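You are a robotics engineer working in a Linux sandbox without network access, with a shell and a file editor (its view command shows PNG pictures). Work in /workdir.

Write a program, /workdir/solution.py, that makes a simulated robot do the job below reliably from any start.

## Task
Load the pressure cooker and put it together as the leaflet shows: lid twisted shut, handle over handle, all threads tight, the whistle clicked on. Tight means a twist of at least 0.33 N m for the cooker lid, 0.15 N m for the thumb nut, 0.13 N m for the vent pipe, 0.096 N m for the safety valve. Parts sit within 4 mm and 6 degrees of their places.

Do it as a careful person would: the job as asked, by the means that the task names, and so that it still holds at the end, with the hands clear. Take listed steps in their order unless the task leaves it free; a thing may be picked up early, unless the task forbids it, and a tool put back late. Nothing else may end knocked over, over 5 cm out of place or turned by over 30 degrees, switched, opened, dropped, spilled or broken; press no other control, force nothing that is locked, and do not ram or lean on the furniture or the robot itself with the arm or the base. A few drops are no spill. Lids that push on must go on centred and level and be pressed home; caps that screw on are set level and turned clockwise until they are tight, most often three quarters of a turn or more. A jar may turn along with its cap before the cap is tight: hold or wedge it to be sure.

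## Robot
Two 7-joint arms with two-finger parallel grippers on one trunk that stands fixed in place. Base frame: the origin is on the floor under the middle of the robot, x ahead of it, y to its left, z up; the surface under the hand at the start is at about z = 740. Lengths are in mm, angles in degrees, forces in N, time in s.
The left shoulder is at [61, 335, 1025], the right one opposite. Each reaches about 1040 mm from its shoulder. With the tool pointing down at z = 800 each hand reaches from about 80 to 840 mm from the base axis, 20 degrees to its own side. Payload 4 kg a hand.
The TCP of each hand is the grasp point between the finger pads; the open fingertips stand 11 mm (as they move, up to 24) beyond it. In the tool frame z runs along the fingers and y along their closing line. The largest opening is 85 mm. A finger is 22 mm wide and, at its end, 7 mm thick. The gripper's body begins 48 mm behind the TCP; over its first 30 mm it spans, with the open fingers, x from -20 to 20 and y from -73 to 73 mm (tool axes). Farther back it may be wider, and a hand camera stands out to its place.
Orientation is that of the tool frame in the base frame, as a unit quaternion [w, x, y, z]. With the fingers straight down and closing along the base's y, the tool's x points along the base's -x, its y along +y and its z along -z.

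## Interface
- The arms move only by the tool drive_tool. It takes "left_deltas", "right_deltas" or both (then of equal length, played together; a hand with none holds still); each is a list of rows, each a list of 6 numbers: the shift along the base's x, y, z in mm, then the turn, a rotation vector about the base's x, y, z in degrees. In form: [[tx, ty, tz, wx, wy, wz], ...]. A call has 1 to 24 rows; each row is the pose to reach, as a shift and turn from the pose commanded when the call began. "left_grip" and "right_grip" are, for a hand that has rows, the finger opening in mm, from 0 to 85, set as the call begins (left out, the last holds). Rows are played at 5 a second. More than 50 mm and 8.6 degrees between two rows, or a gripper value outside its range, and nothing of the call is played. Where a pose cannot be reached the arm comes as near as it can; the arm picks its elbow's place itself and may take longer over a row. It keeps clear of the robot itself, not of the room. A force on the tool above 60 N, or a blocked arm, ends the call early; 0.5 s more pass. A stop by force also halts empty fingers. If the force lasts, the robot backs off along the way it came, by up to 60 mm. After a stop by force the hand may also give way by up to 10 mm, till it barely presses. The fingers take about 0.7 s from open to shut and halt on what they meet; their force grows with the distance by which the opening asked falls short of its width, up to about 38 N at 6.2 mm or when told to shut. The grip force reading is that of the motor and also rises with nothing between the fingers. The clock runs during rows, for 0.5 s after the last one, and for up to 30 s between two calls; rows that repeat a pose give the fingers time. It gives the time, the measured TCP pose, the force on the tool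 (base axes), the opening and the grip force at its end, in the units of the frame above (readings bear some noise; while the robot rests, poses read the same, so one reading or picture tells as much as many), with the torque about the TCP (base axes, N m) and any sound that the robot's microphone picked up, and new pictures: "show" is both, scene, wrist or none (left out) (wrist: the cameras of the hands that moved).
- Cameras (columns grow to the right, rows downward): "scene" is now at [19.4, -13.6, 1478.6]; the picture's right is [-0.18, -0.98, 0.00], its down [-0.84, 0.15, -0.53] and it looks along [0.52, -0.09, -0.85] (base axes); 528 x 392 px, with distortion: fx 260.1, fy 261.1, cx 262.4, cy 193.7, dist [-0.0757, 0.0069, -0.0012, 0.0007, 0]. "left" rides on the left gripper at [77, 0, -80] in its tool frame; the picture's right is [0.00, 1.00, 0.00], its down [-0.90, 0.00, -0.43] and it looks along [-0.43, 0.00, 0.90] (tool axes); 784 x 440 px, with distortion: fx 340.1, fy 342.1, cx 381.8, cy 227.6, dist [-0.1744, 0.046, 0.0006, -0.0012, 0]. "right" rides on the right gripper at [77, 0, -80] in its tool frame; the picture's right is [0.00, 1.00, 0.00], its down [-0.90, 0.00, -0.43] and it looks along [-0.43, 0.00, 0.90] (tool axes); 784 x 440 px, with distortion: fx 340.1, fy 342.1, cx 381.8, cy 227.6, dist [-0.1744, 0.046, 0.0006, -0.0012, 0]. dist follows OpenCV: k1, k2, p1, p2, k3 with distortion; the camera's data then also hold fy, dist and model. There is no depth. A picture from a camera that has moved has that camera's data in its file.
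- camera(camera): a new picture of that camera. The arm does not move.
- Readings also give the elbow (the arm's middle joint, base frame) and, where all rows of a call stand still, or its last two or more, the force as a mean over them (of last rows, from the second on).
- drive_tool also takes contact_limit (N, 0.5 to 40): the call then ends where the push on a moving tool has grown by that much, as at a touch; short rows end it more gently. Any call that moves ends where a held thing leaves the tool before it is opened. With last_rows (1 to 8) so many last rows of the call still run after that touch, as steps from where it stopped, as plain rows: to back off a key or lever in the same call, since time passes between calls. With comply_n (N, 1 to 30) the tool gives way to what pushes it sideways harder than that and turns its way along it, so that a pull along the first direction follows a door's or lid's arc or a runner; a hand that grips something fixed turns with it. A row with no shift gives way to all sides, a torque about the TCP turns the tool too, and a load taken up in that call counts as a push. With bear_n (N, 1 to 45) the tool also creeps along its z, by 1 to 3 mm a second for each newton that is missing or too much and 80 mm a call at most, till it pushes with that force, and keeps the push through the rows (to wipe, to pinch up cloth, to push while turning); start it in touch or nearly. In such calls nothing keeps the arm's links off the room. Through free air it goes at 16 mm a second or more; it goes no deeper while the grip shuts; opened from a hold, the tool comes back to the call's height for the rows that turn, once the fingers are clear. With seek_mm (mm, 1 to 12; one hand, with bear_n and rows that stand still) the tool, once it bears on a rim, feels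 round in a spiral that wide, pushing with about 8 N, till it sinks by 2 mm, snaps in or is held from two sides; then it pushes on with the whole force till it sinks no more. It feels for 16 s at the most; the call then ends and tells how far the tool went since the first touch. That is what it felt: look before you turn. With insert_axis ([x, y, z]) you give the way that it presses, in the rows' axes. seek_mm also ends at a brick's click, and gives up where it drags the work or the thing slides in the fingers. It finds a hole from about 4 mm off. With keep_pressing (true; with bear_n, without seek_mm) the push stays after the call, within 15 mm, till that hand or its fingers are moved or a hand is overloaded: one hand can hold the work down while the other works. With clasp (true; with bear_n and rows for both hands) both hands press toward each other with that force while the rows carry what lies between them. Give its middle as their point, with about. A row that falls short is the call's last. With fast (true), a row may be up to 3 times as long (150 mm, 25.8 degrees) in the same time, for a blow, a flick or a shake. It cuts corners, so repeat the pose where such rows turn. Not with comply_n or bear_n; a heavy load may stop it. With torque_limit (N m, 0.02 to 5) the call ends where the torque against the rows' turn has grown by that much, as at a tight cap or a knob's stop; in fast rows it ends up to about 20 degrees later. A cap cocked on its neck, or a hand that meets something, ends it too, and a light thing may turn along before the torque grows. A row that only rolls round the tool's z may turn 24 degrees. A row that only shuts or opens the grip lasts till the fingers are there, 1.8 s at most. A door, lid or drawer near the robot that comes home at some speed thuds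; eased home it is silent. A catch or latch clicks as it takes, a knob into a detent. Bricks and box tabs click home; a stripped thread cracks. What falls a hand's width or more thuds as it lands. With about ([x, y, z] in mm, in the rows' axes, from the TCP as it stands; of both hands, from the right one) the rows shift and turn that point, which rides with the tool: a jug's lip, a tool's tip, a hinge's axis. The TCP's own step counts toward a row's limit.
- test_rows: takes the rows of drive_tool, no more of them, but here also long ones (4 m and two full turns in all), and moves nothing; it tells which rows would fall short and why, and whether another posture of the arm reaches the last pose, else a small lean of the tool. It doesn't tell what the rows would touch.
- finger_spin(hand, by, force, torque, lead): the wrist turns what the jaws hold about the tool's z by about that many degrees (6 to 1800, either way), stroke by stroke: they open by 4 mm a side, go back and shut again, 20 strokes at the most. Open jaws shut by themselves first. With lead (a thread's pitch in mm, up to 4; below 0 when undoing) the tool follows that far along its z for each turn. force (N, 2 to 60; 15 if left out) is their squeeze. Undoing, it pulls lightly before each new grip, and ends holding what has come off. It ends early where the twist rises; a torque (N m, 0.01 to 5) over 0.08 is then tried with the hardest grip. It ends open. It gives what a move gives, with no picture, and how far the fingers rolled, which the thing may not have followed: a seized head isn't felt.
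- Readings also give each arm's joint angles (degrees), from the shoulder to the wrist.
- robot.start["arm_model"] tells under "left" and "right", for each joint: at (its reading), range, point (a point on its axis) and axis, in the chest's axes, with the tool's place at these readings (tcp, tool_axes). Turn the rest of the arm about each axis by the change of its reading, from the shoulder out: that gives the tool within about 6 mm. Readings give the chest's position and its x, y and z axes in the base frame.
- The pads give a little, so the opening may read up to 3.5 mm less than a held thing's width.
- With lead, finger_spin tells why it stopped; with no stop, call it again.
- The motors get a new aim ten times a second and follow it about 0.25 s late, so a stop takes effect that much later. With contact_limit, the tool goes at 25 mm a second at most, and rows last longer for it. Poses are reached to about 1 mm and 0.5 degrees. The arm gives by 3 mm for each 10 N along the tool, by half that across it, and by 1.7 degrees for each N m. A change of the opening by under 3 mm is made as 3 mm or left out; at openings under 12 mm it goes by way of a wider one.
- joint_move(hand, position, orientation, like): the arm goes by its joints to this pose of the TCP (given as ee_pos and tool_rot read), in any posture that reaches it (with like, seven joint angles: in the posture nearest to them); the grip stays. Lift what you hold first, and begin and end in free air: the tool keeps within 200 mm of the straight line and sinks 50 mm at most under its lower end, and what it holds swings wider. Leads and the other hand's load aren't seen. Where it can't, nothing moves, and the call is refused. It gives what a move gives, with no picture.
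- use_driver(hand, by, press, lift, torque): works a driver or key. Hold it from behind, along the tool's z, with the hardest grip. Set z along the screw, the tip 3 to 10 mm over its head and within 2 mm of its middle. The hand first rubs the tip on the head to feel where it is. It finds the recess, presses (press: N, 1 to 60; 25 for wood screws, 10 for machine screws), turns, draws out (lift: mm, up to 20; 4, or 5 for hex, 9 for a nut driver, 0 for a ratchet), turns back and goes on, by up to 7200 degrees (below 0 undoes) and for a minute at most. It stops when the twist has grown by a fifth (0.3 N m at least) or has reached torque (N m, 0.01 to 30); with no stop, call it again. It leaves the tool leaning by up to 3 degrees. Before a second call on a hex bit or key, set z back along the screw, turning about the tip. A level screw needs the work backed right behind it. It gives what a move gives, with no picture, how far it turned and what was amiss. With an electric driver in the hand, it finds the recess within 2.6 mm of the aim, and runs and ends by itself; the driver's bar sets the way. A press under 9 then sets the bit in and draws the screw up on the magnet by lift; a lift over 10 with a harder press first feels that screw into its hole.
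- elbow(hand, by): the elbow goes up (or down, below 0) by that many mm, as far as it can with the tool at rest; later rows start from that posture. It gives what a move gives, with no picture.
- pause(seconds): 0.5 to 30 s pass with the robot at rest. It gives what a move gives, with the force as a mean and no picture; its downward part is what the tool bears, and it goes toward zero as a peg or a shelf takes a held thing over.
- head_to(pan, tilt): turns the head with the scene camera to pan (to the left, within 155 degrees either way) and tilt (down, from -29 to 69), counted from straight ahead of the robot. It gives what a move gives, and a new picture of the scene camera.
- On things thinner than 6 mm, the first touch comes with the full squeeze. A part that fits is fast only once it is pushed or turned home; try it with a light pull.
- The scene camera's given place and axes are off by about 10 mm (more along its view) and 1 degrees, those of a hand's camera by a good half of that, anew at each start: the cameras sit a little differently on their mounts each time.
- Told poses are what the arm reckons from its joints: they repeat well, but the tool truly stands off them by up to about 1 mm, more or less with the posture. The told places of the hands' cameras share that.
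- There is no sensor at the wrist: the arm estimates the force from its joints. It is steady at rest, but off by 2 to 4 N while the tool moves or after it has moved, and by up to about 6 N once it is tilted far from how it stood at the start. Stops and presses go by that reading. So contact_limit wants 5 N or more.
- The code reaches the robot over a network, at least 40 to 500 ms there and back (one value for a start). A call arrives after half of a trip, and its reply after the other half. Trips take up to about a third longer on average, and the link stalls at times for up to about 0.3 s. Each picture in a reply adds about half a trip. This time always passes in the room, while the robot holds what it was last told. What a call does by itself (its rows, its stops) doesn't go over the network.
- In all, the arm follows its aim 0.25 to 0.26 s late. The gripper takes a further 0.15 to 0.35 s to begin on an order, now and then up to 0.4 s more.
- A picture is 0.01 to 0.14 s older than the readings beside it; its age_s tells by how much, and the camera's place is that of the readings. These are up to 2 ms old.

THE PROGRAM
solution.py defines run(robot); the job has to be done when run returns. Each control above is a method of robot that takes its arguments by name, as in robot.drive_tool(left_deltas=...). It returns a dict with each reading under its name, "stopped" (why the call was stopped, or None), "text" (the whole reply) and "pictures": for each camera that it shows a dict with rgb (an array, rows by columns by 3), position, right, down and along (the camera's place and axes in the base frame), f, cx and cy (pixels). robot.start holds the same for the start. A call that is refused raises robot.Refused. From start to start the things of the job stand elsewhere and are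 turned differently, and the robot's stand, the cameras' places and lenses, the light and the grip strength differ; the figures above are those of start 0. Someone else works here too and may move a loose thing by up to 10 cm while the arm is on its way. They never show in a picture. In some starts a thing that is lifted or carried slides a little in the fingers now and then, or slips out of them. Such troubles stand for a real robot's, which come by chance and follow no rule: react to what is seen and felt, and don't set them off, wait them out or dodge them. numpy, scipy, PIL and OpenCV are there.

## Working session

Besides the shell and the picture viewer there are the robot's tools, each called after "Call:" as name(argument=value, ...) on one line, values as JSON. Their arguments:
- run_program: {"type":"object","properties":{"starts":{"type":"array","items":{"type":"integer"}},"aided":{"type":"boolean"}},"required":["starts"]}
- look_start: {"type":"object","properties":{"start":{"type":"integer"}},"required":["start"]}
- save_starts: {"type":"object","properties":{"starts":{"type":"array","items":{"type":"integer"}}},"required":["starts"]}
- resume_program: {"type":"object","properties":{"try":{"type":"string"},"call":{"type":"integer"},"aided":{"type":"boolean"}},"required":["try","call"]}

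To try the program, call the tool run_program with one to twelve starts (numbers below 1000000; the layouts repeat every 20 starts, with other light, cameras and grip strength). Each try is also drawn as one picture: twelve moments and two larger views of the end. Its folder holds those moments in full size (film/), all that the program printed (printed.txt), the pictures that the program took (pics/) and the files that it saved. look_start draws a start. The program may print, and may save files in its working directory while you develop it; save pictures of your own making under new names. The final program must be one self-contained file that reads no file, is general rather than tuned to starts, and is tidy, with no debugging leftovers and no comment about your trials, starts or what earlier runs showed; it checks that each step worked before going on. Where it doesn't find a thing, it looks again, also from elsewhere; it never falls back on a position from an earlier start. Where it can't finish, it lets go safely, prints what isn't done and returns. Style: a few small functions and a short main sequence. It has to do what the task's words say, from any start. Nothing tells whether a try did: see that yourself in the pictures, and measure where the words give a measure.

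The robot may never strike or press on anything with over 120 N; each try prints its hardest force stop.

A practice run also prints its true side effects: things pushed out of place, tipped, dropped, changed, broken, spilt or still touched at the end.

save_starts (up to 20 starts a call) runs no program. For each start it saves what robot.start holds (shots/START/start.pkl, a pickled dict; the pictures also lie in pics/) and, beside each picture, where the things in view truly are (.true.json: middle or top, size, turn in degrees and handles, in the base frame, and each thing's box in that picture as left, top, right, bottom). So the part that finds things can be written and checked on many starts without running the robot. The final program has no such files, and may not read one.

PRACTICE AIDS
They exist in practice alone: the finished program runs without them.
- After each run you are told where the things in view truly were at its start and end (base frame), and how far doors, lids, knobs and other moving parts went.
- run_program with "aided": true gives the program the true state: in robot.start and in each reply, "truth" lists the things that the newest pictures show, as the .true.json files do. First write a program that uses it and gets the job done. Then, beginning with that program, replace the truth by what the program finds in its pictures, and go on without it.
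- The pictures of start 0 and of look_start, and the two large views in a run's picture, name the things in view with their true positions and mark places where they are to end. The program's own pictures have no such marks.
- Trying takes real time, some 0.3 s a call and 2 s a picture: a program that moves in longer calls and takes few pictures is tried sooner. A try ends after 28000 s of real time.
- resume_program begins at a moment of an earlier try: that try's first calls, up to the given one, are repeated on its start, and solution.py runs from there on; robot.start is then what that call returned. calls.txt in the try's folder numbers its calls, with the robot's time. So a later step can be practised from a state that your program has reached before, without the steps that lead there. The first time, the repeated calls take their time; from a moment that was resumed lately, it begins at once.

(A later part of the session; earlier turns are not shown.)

Call:
run_program(starts=[0], aided=true)

```text
start 0: the program ran to its end; ended at 114 s after 79 calls; force stops 1, the hardest at 86 N; side effects: pc tray a is still touched; picture: runs/002_start0/film.png
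truly, at the start (base frame, mm): pressure cooker middle [465.0, -88.0, 805.0], turned -88.0 degrees; ring trivet middle [353.0, -303.0, 752.0], turned -91.0 degrees; dal pan middle [512.0, -334.0, 765.0], turned -91.0 degrees; rice pan middle [355.0, -461.0, 765.0], turned -91.0 degrees; pan cover middle [354.0, 150.0, 757.0], turned -86.0 degrees; gasket middle [512.0, -334.0, 755.0], turned -91.0 degrees; lid handle middle [618.0, 110.0, 757.0], turned 104.0 degrees; fibre washer middle [309.0, 351.0, 753.0], turned -86.0 degrees; fibre washer middle [312.0, 299.0, 753.0], turned -86.0 degrees; cooker lid middle [499.0, 274.0, 770.0], turned -176.0 degrees; thumb nut middle [362.0, 351.0, 750.0], turned -86.0 degrees; thumb nut middle [365.0, 299.0, 750.0], turned -86.0 degrees; vent pipe middle [559.0, -494.0, 760.0], turned -91.0 degrees; safety valve middle [331.0, 246.0, 752.0], turned -86.0 degrees; whistle weight middle [484.0, -492.0, 761.0], turned -91.0 degrees; cooker pans tray middle [447.0, -386.0, 746.0], turned -91.0 degrees
truly, at the end (base frame, mm): pressure cooker middle [465.0, -88.0, 805.0], turned -88.0 degrees; ring trivet middle [353.0, -303.0, 752.0], turned -91.0 degrees; dal pan middle [512.0, -334.0, 765.0], turned -91.0 degrees; rice pan middle [355.0, -461.0, 765.0], turned -91.0 degrees; pan cover middle [354.0, 150.0, 757.0], turned -86.0 degrees; gasket middle [512.0, -334.0, 755.0], turned -91.0 degrees; lid handle middle [618.0, 110.0, 757.0], turned 104.0 degrees; fibre washer middle [309.0, 351.0, 753.0], turned -86.0 degrees; fibre washer middle [312.0, 299.0, 753.0], turned -86.0 degrees; cooker lid middle [499.0, 274.0, 770.0], turned -176.0 degrees; thumb nut middle [362.0, 351.0, 750.0], turned -86.0 degrees; thumb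 nut middle [365.0, 299.0, 750.0], turned -86.0 degrees; vent pipe middle [559.0, -494.0, 760.0], turned -91.0 degrees; safety valve middle [331.0, 246.0, 752.0], turned -86.0 degrees; whistle weight middle [484.0, -492.0, 761.0], turned -91.0 degrees; cooker lid tray middle [441.0, 238.0, 746.0], turned -86.0 degrees
STOP left stopped in row 5 (left hand): the force on the tool passed its limit at 86 N (the readings are from after the stop); the commanded pose is now the measured one
```

```bash
cd /workdir/runs/002_start0; ls . pics film; cat calls.txt | tail -22
```

```text
.:
all.pkl
calls.txt
cover.pkl
cover_t.pkl
dal.pkl
dal_t.pkl
film
film.png
handle.pkl
handle_t.pkl
l00.pkl
l01.pkl
l02.pkl
l10.pkl
l11.pkl
l12.pkl
l20.pkl
l21.pkl
l22.pkl
lid.pkl
lid_t.pkl
pics
pot.pkl
pot_t.pkl
printed.txt
rice.pkl
rice_t.pkl
small.pkl
small_t.pkl
solution.py
trivet.pkl
trivet_t.pkl
vent.pkl
vent_t.pkl

film:
00_0s.png
01_12s.png
02_18s.png
03_28s.png
04_39s.png
05_51s.png
06_57s.png
07_70s.png
08_83s.png
09_96s.png
10_103s.png
11_114s.png

pics:
000_left.json
000_left.png
000_right.json
000_right.png
000_scene.json
000_scene.png
005_right.json
005_right.png
007_right.json
007_right.png
009_right.json
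009_right.png
012_right.json
012_right.png
014_right.json
014_right.png
017_right.json
017_right.png
019_right.json
019_right.png
022_right.json
022_right.png
024_right.json
024_right.png
027_right.json
027_right.png
033_right.json
033_right.png
037_right.json
037_right.png
041_right.json
041_right.png
044_right.json
044_right.png
048_right.json
048_right.png
052_right.json
052_right.png
055_right.json
055_right.png
059_right.json
059_right.png
063_right.json
063_right.png
066_right.json
066_right.png
071_left.json
071_left.png
075_left.json
075_left.png
079_left.json
079_left.png
082_left.json
082_left.png
086_left.json
086_left.png
090_left.json
090_left.png
094_left.json
094_left.png
097_left.json
097_left.png
58 80.3 s camera
59 82.7 s drive_tool
60 84.8 s drive_tool
61 85.0 s camera
62 87.5 s drive_tool
63 89.6 s drive_tool
64 89.9 s camera
65 92.0 s drive_tool
66 94.1 s drive_tool
67 94.3 s camera
68 96.2 s drive_tool
69 99.0 s drive_tool
70 99.3 s camera
71 101.0 s drive_tool
72 102.9 s drive_tool
73 103.2 s camera
74 105.1 s drive_tool
75 108.7 s drive_tool
76 109.0 s camera
77 110.6 s drive_tool
78 113.2 s drive_tool
79 113.5 s camera
```

```bash
cd /workdir/dev; cat > mont.py <<'EOF'
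import sys,cv2,pickle,numpy as np
# mont.py out cols scale rot files...
out,cols,sc,rot=sys.argv[1],int(sys.argv[2]),float(sys.argv[3]),int(sys.argv[4])
ims=[]
for f in sys.argv[5:]:
    if f.endswith('.pkl'):
        d=pickle.load(open(f,'rb')); d=d[0] if isinstance(d,tuple) else d
        im=d['rgb'][...,::-1].copy()
    else: im=cv2.imread(f)
    if rot: im=im[::-1,::-1].copy()
    im=cv2.resize(im,None,fx=sc,fy=sc,interpolation=cv2.INTER_CUBIC if sc>1 else cv2.INTER_AREA)
    cv2.putText(im,f.split('/')[-1][:-4],(4,14),0,.5,(0,255,255),1)
    ims.append(im)
H=max(i.shape[0] for i in ims);W=max(i.shape[1] for i in ims)
ims=[cv2.copyMakeBorder(i,0,H-i.shape[0],0,W-i.shape[1],0) for i in ims]
while len(ims)%cols: ims.append(ims[0]*0)
cv2.imwrite('/workdir/pics/'+out+'.png',np.vstack([np.hstack(ims[i:i+cols]) for i in range(0,len(ims),cols)]))
EOF
python3 mont.py a 1 2 1 ../runs/002_start0/all.pkl
```

```text
(no output)
```

View /workdir/pics/a.png

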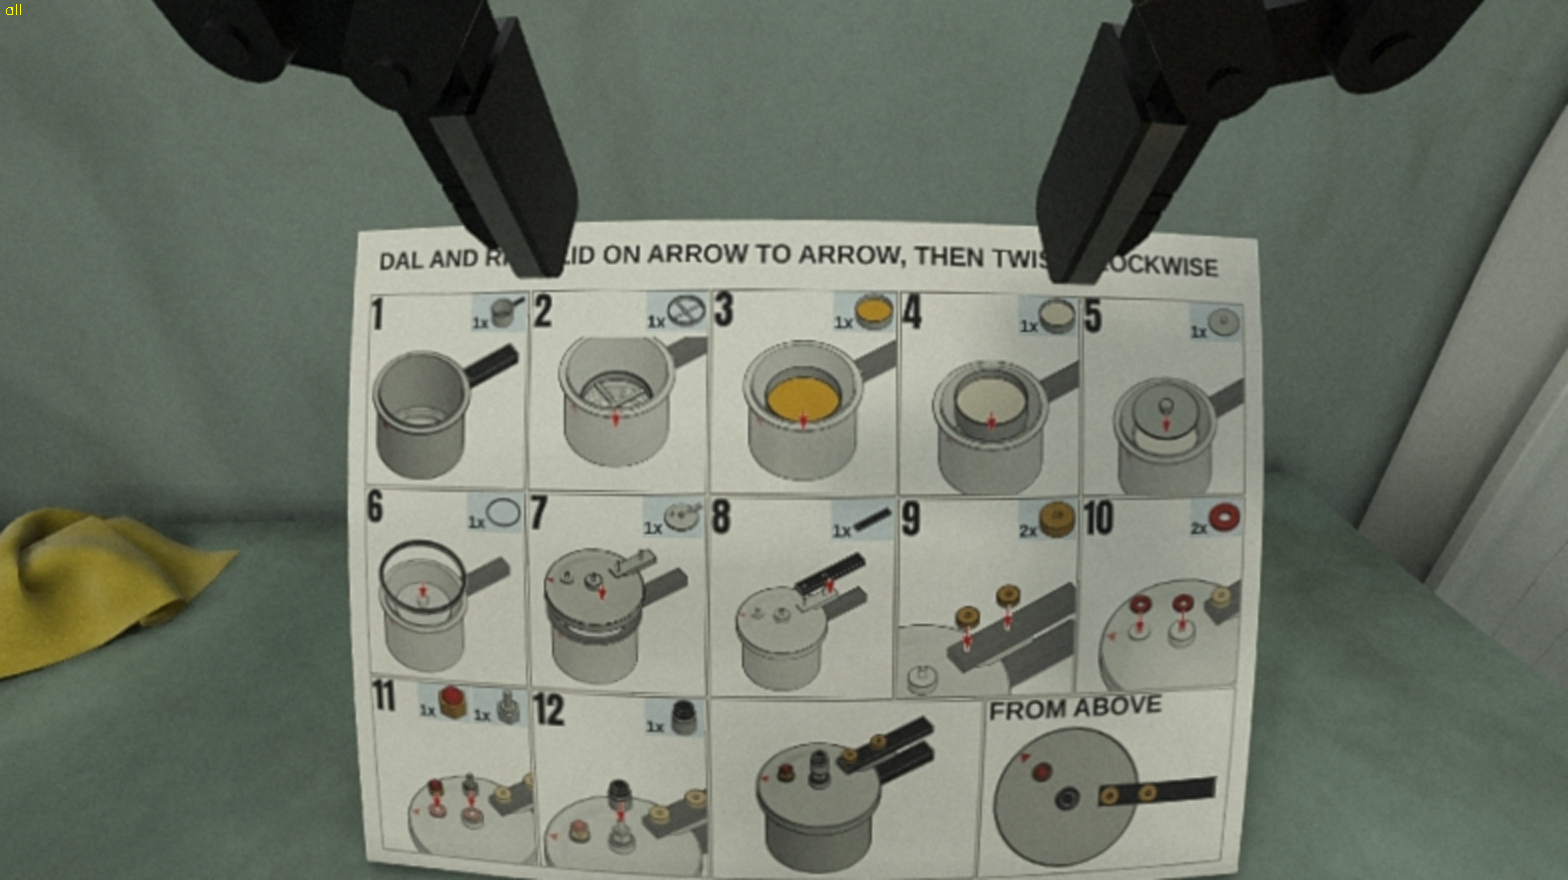

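```bash
cd /workdir/dev; R=../runs/002_start0; python3 mont.py a 2 1.25 1 $R/l10.pkl $R/l12.pkl $R/l20.pkl $R/l22.pkl;  python3 mont.py b 2 1.25 1 $R/{trivet,trivet_t,dal,dal_t,rice,rice_t}.pkl; python3 mont.py c 2 1.25 1 $R/{vent,vent_t,pot,pot_t,lid,lid_t}.pkl; python3 mont.py d 2 1.25 1 $R/{small,small_t,cover,cover_t,handle,handle_t}.pkl
```

```text
(no output)
```

View /workdir/pics/a.png

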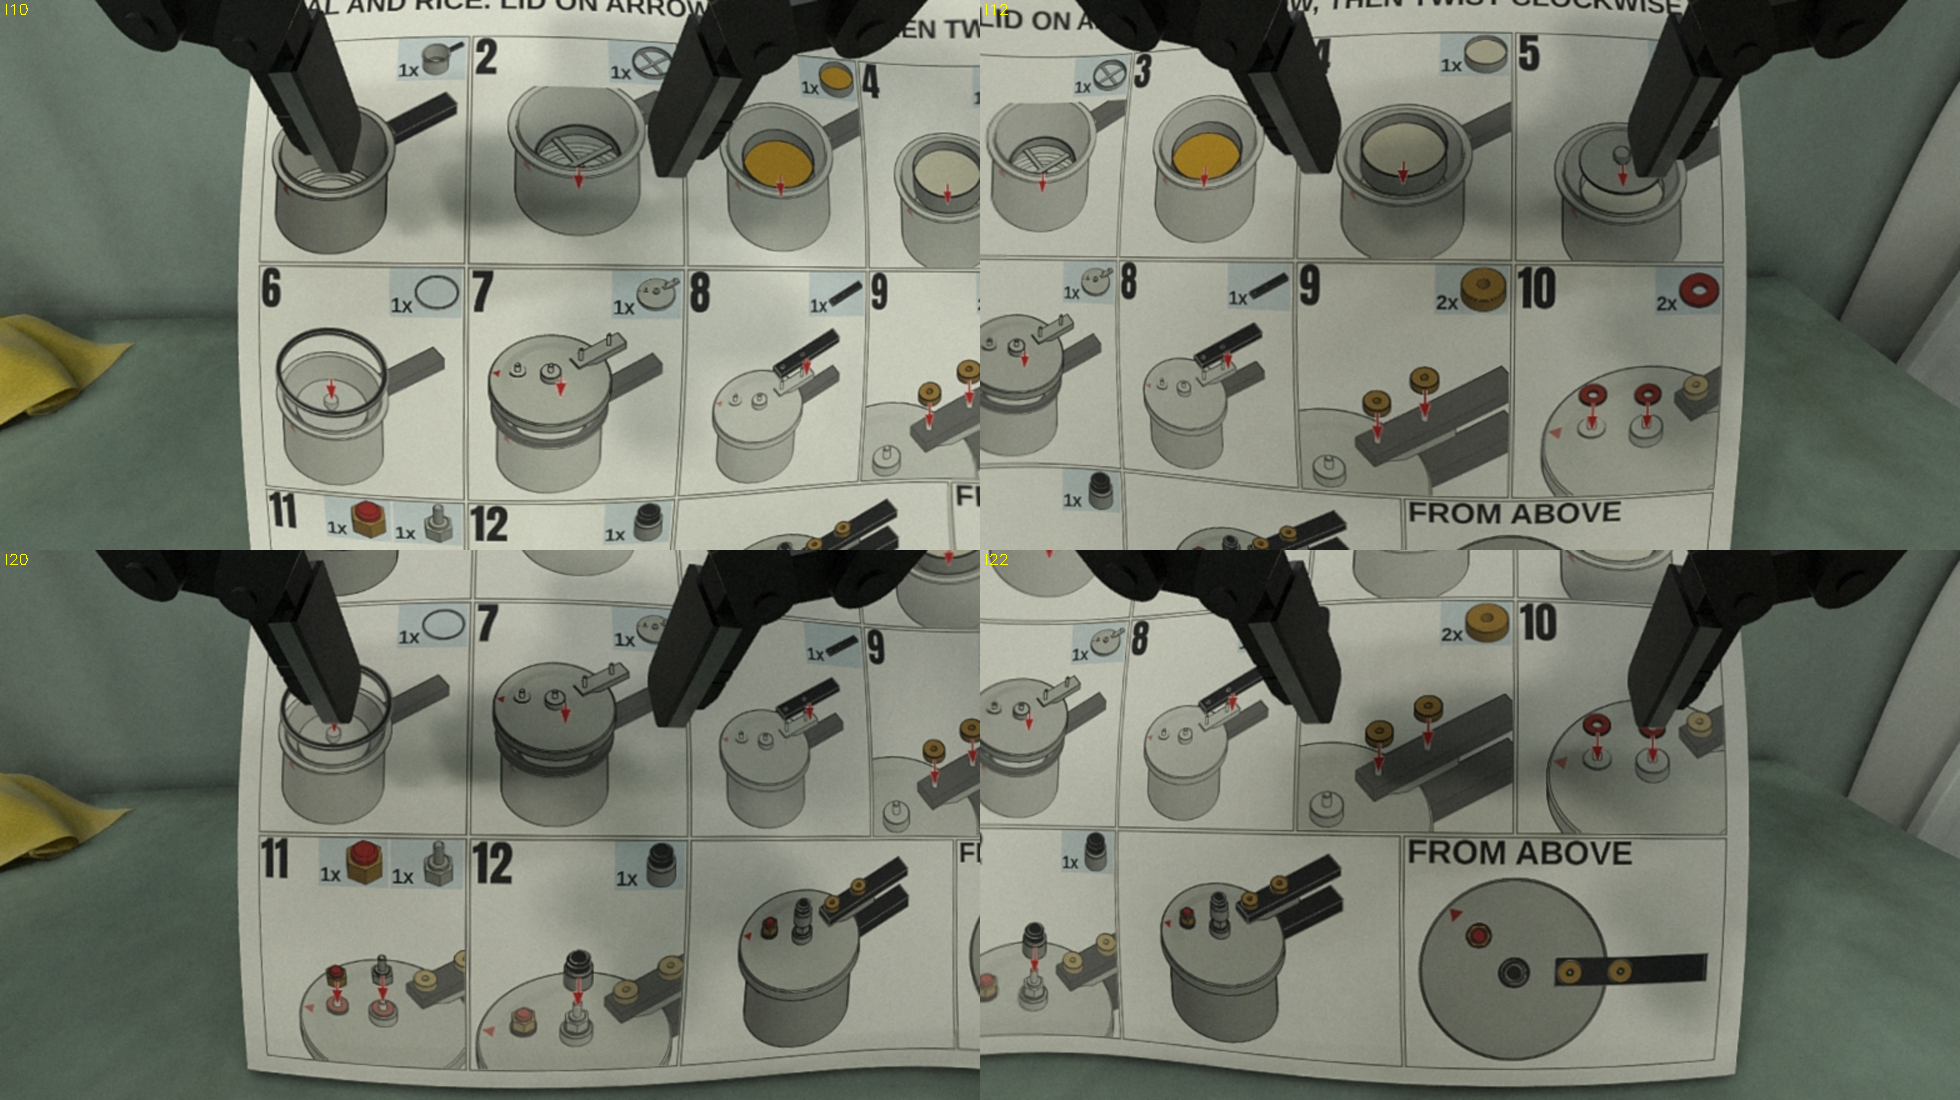

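View /workdir/pics/b.png

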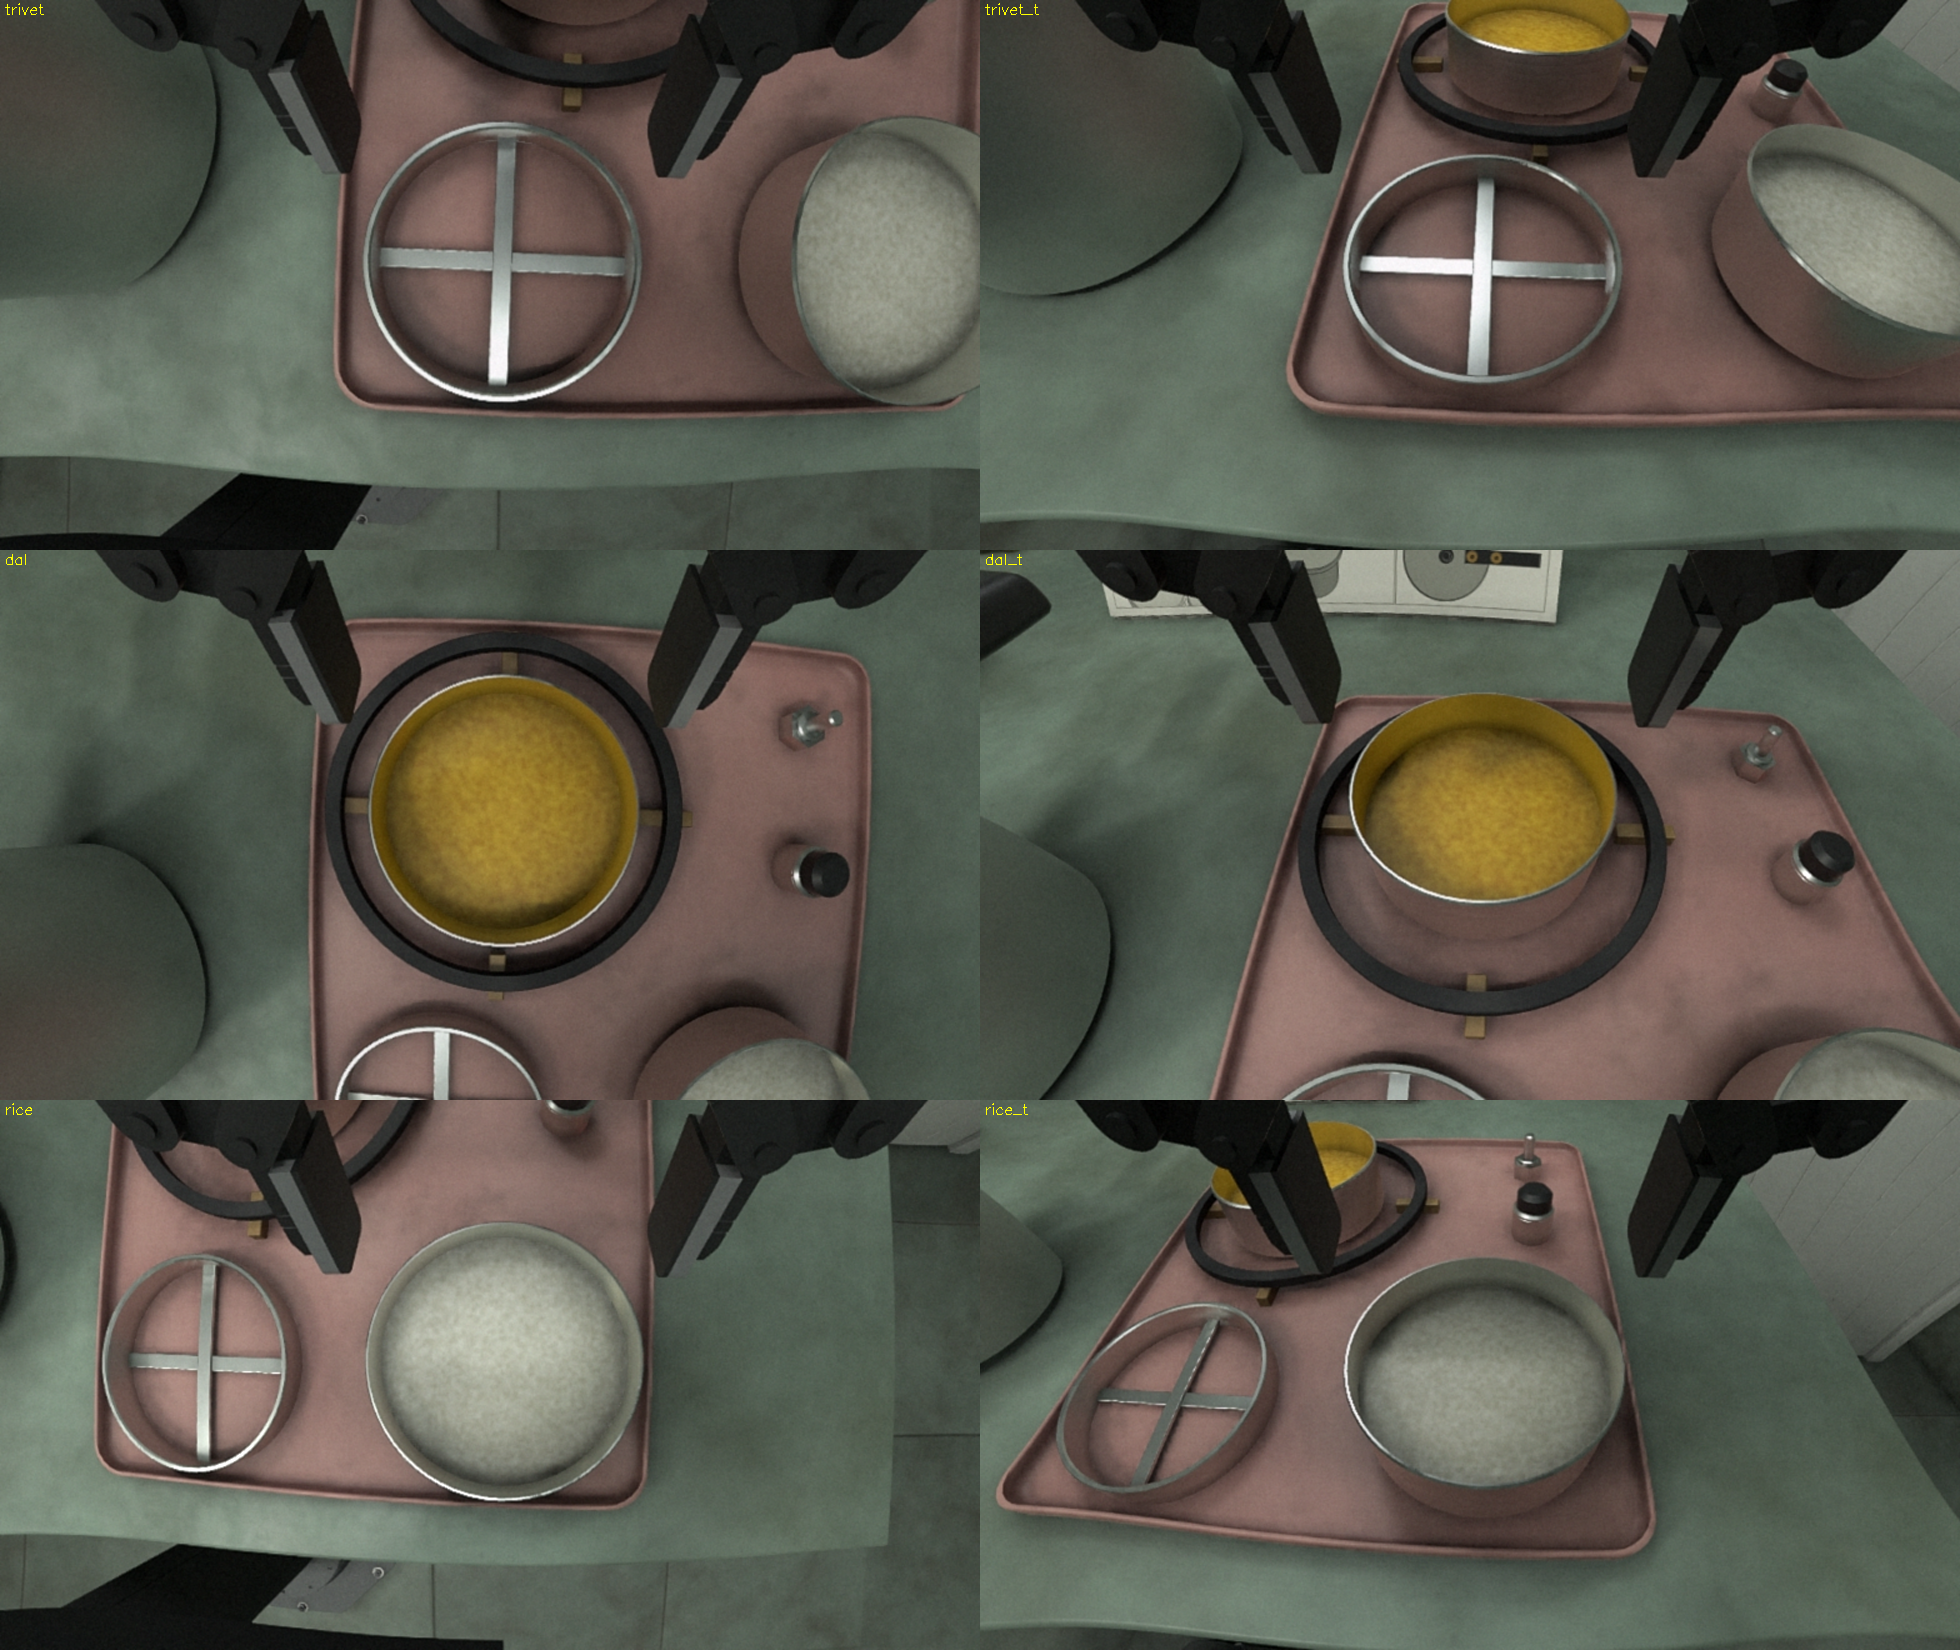

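View /workdir/pics/c.png

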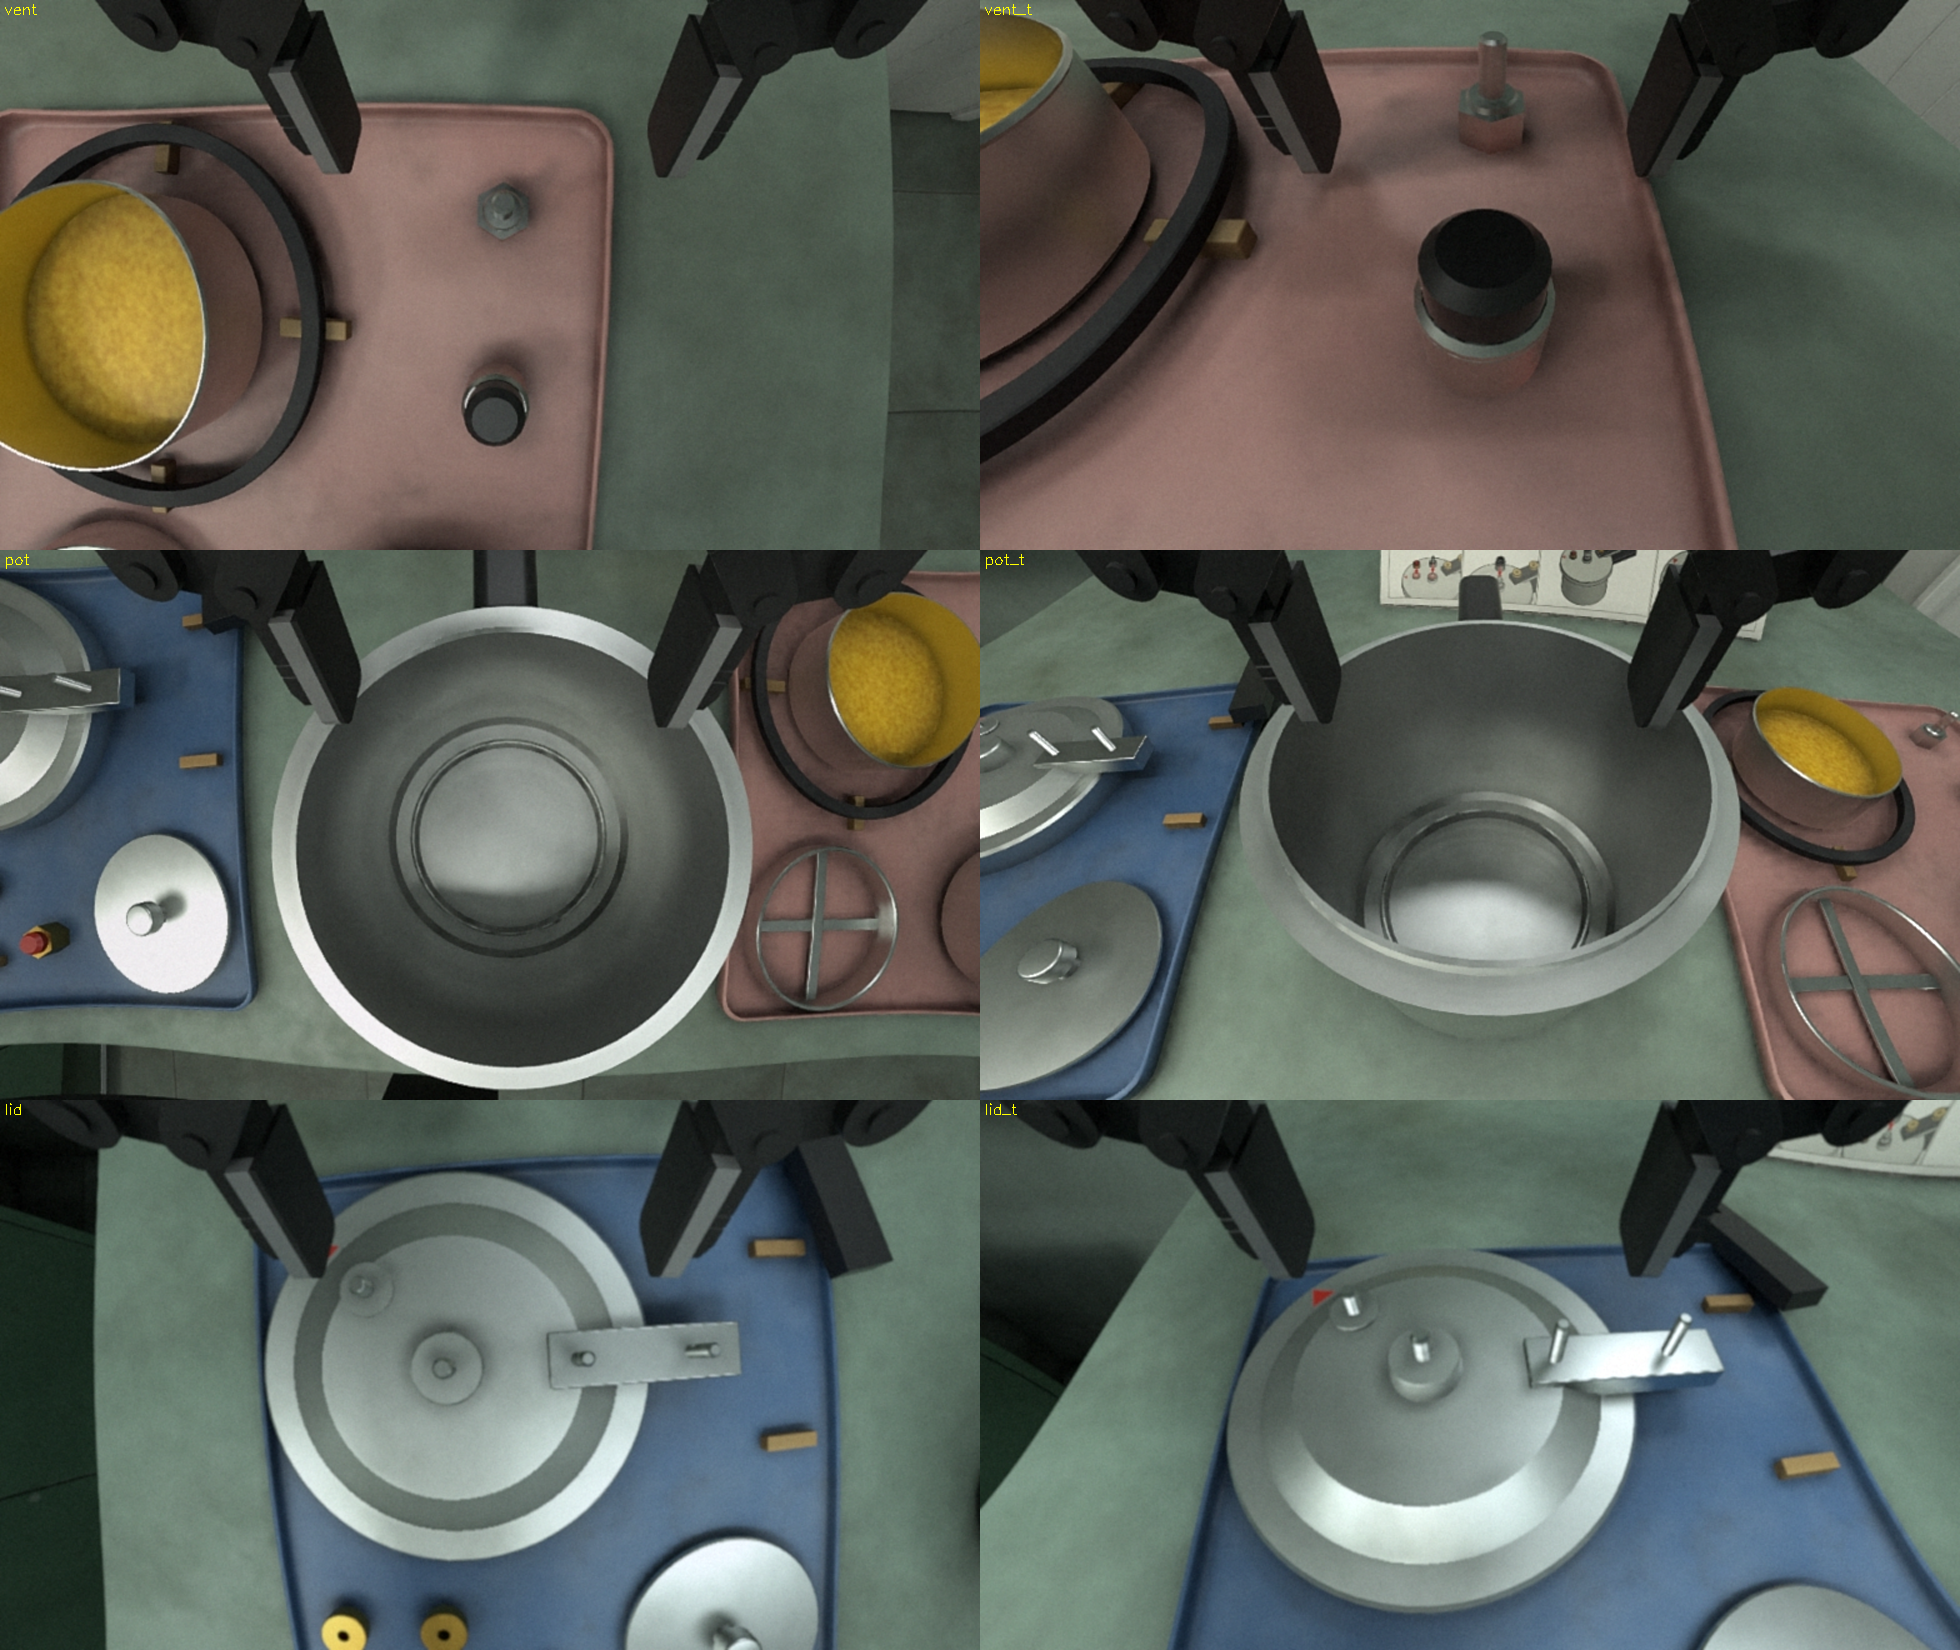

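View /workdir/pics/d.png

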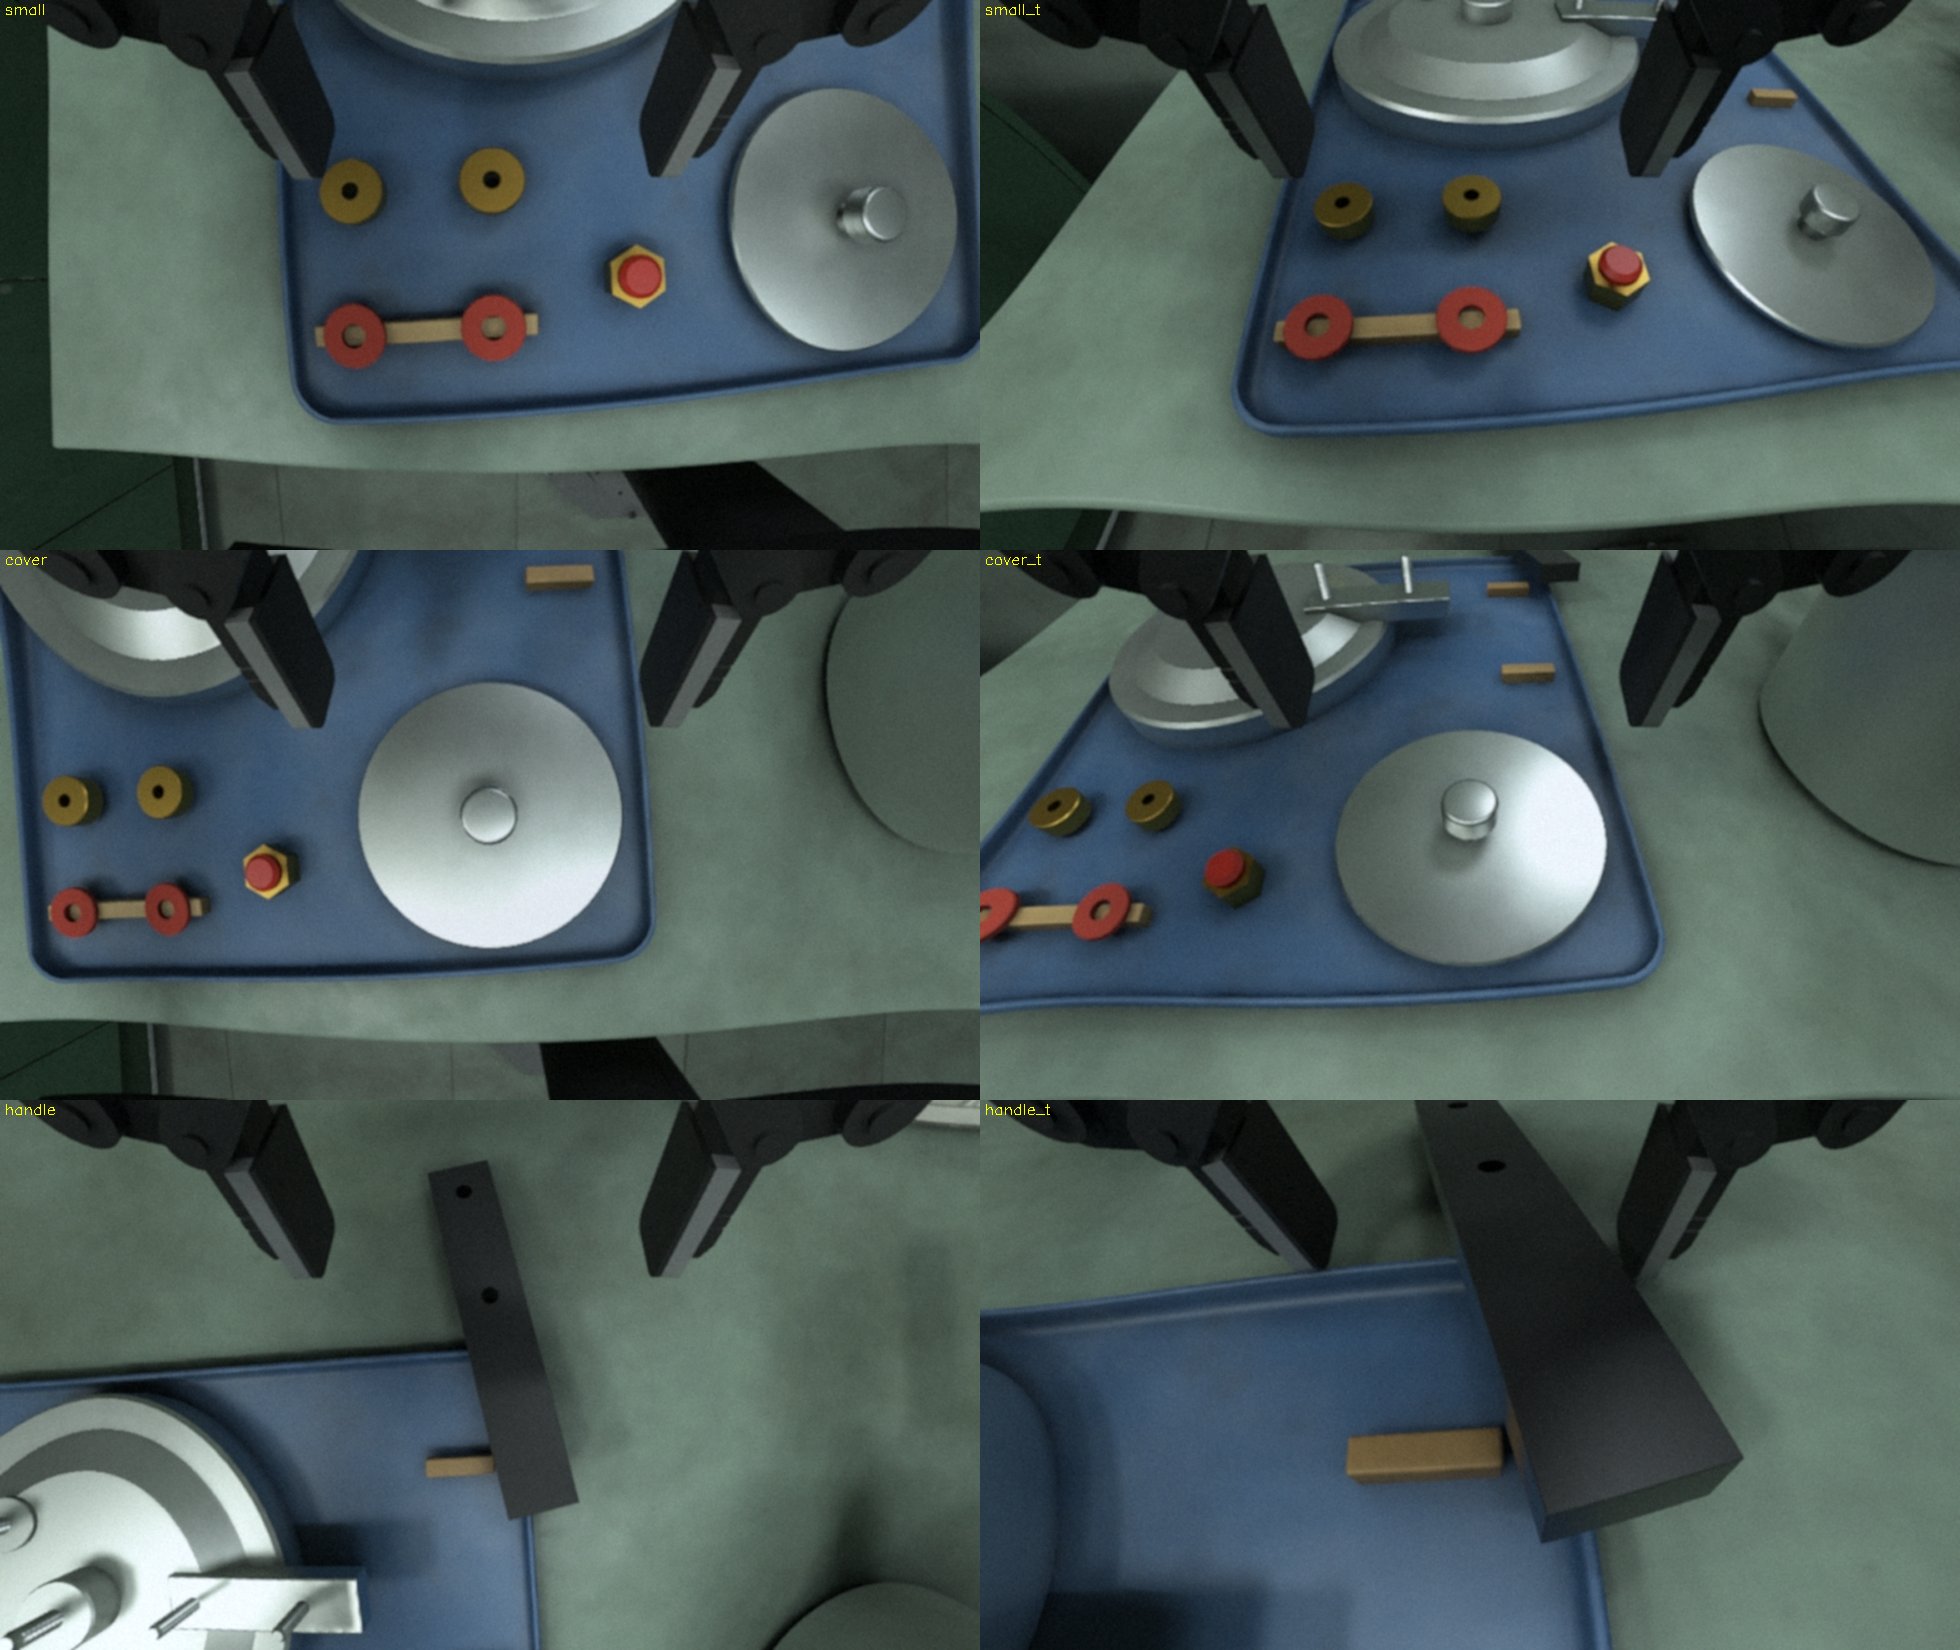

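```bash
cd /workdir/dev; python3 -c "
from base import *
import glob
for n in 'trivet trivet_t dal dal_t rice rice_t vent vent_t pot pot_t lid lid_t small small_t cover cover_t handle handle_t'.split():
    p,t=pickle.load(open(f'../runs/002_start0/{n}.pkl','rb'))
    print(n,p['position'],p['along'])
print(t)
"; cat ../runs/002_start0/printed.txt
```

```text
trivet [ 353.8 -303.7  922.5] [ 0.0022 -0.0012 -1.    ]
trivet_t [ 256.2 -303.1  892.8] [ 0.5724 -0.0026 -0.8199]
dal [ 512.8 -334.   955.4] [-5.0e-04 -1.4e-03 -1.0e+00]
dal_t [ 403.5 -334.   921.7] [ 0.5734 -0.0042 -0.8193]
rice [ 355.9 -461.1  950.6] [-1.1e-03 -5.0e-04 -1.0e+00]
rice_t [ 257.9 -461.1  920.1] [ 0.5737 -0.0014 -0.8191]
vent [ 540.  -494.2  920.9] [ 7.e-04 -6.e-04 -1.e+00]
vent_t [ 447.1 -491.8  831.2] [ 0.5825 -0.0028 -0.8128]
pot [ 426.5  -86.7 1008.1] [ 0.0055  0.     -1.    ]
pot_t [311.4 -87.4 971.7] [ 0.5808 -0.0029 -0.8141]
lid [499.9 274.5 956. ] [-7.0e-04  2.6e-03 -1.0e+00]
lid_t [395.8 274.1 921.2] [ 5.772e-01  4.000e-04 -8.166e-01]
small [335.4 300.9 912. ] [-2.0e-04 -1.7e-03 -1.0e+00]
small_t [243.9 300.2 883.4] [ 5.728e-01  6.000e-04 -8.197e-01]
cover [353.9 151.  930.8] [ 0.0036 -0.0044 -1.    ]
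cover_t [257.5 150.6 900.4] [ 5.710e-01 -4.000e-04 -8.209e-01]
handle [595.3 113.6 938.4] [ 0.0435 -0.0038 -0.9991]
handle_t [530.8 114.4 831. ] [ 0.5107  0.0563 -0.8579]
[{'name': 'pressure cooker', 'centre': [465.0, -88.0, 805.0], 'size': [175.0, 282.0, 130.0], 'yaw': -88.0, 'tilt': 0, 'foot_top_z': [740.0, 870.0]}, {'name': 'ring trivet', 'centre': [353.0, -303.0, 752.0], 'size': [111.0, 111.0, 17.0], 'yaw': -91.0, 'tilt': 0, 'foot_top_z': [744.0, 761.0]}, {'name': 'dal pan', 'centre': [512.0, -334.0, 765.0], 'size': [111.0, 111.0, 43.0], 'yaw': -91.0, 'tilt': 0, 'foot_top_z': [744.0, 787.0]}, {'name': 'rice pan', 'centre': [355.0, -461.0, 765.0], 'size': [111.0, 111.0, 43.0], 'yaw': -91.0, 'tilt': 0, 'foot_top_z': [744.0, 787.0]}, {'name': 'pan cover', 'centre': [354.0, 150.0, 757.0], 'size': [112.0, 112.0, 26.0], 'yaw': -86.0, 'tilt': 0, 'foot_top_z': [744.0, 770.0]}, {'name': 'gasket', 'centre': [512.0, -334.0, 755.0], 'size': [174.0, 174.0, 7.0], 'yaw': -91.0, 'tilt': 0, 'foot_top_z': [752.0, 759.0]}, {'name': 'lid handle', 'centre': [618.0, 110.0, 757.0], 'size': [28.0, 152.0, 13.0], 'yaw': 104.0, 'tilt': 8, 'foot_top_z': [740.0, 775.0]}, {'name': 'fibre washer', 'centre': [309.0, 351.0, 753.0], 'size': [25.0, 25.0, 3.0], 'yaw': -86.0, 'tilt': 0, 'foot_top_z': [752.0, 755.0]}, {'name': 'fibre washer', 'centre': [312.0, 299.0, 753.0], 'size': [25.0, 25.0, 3.0], 'yaw': -86.0, 'tilt': 0, 'foot_top_z': [752.0, 755.0]}, {'name': 'cooker lid', 'centre': [499.0, 274.0, 770.0], 'size': [184.0, 220.0, 53.0], 'yaw': -176.0, 'tilt': 0, 'foot_top_z': [744.0, 797.0]}, {'name': 'thumb nut', 'centre': [362.0, 351.0, 750.0], 'size': [25.0, 25.0, 13.0], 'yaw': -86.0, 'tilt': 0, 'foot_top_z': [744.0, 757.0]}, {'name': 'thumb nut', 'centre': [365.0, 299.0, 750.0], 'size': [25.0, 25.0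, 13.0], 'yaw': -86.0, 'tilt': 0, 'foot_top_z': [744.0, 757.0]}, {'name': 'vent pipe', 'centre': [559.0, -494.0, 760.0], 'size': [20.0, 23.0, 33.0], 'yaw': -91.0, 'tilt': 0, 'foot_top_z': [744.0, 777.0]}, {'name': 'safety valve', 'centre': [331.0, 246.0, 752.0], 'size': [20.0, 23.0, 17.0], 'yaw': -86.0, 'tilt': 0, 'foot_top_z': [744.0, 761.0]}, {'name': 'whistle weight', 'centre': [484.0, -492.0, 761.0], 'size': [27.0, 27.0, 34.0], 'yaw': -91.0, 'tilt': 0, 'foot_top_z': [744.0, 778.0]}, {'name': 'cooker lid tray', 'centre': [441.0, 238.0, 746.0], 'size': [300.0, 320.0, 12.0], 'yaw': -86.0, 'tilt': 0, 'foot_top_z': [740.0, 752.0]}]
STOP left stopped in row 5 (left hand): the force on the tool passed its limit at 86 N (the readings are from after the stop); the commanded pose is now the measured one
```

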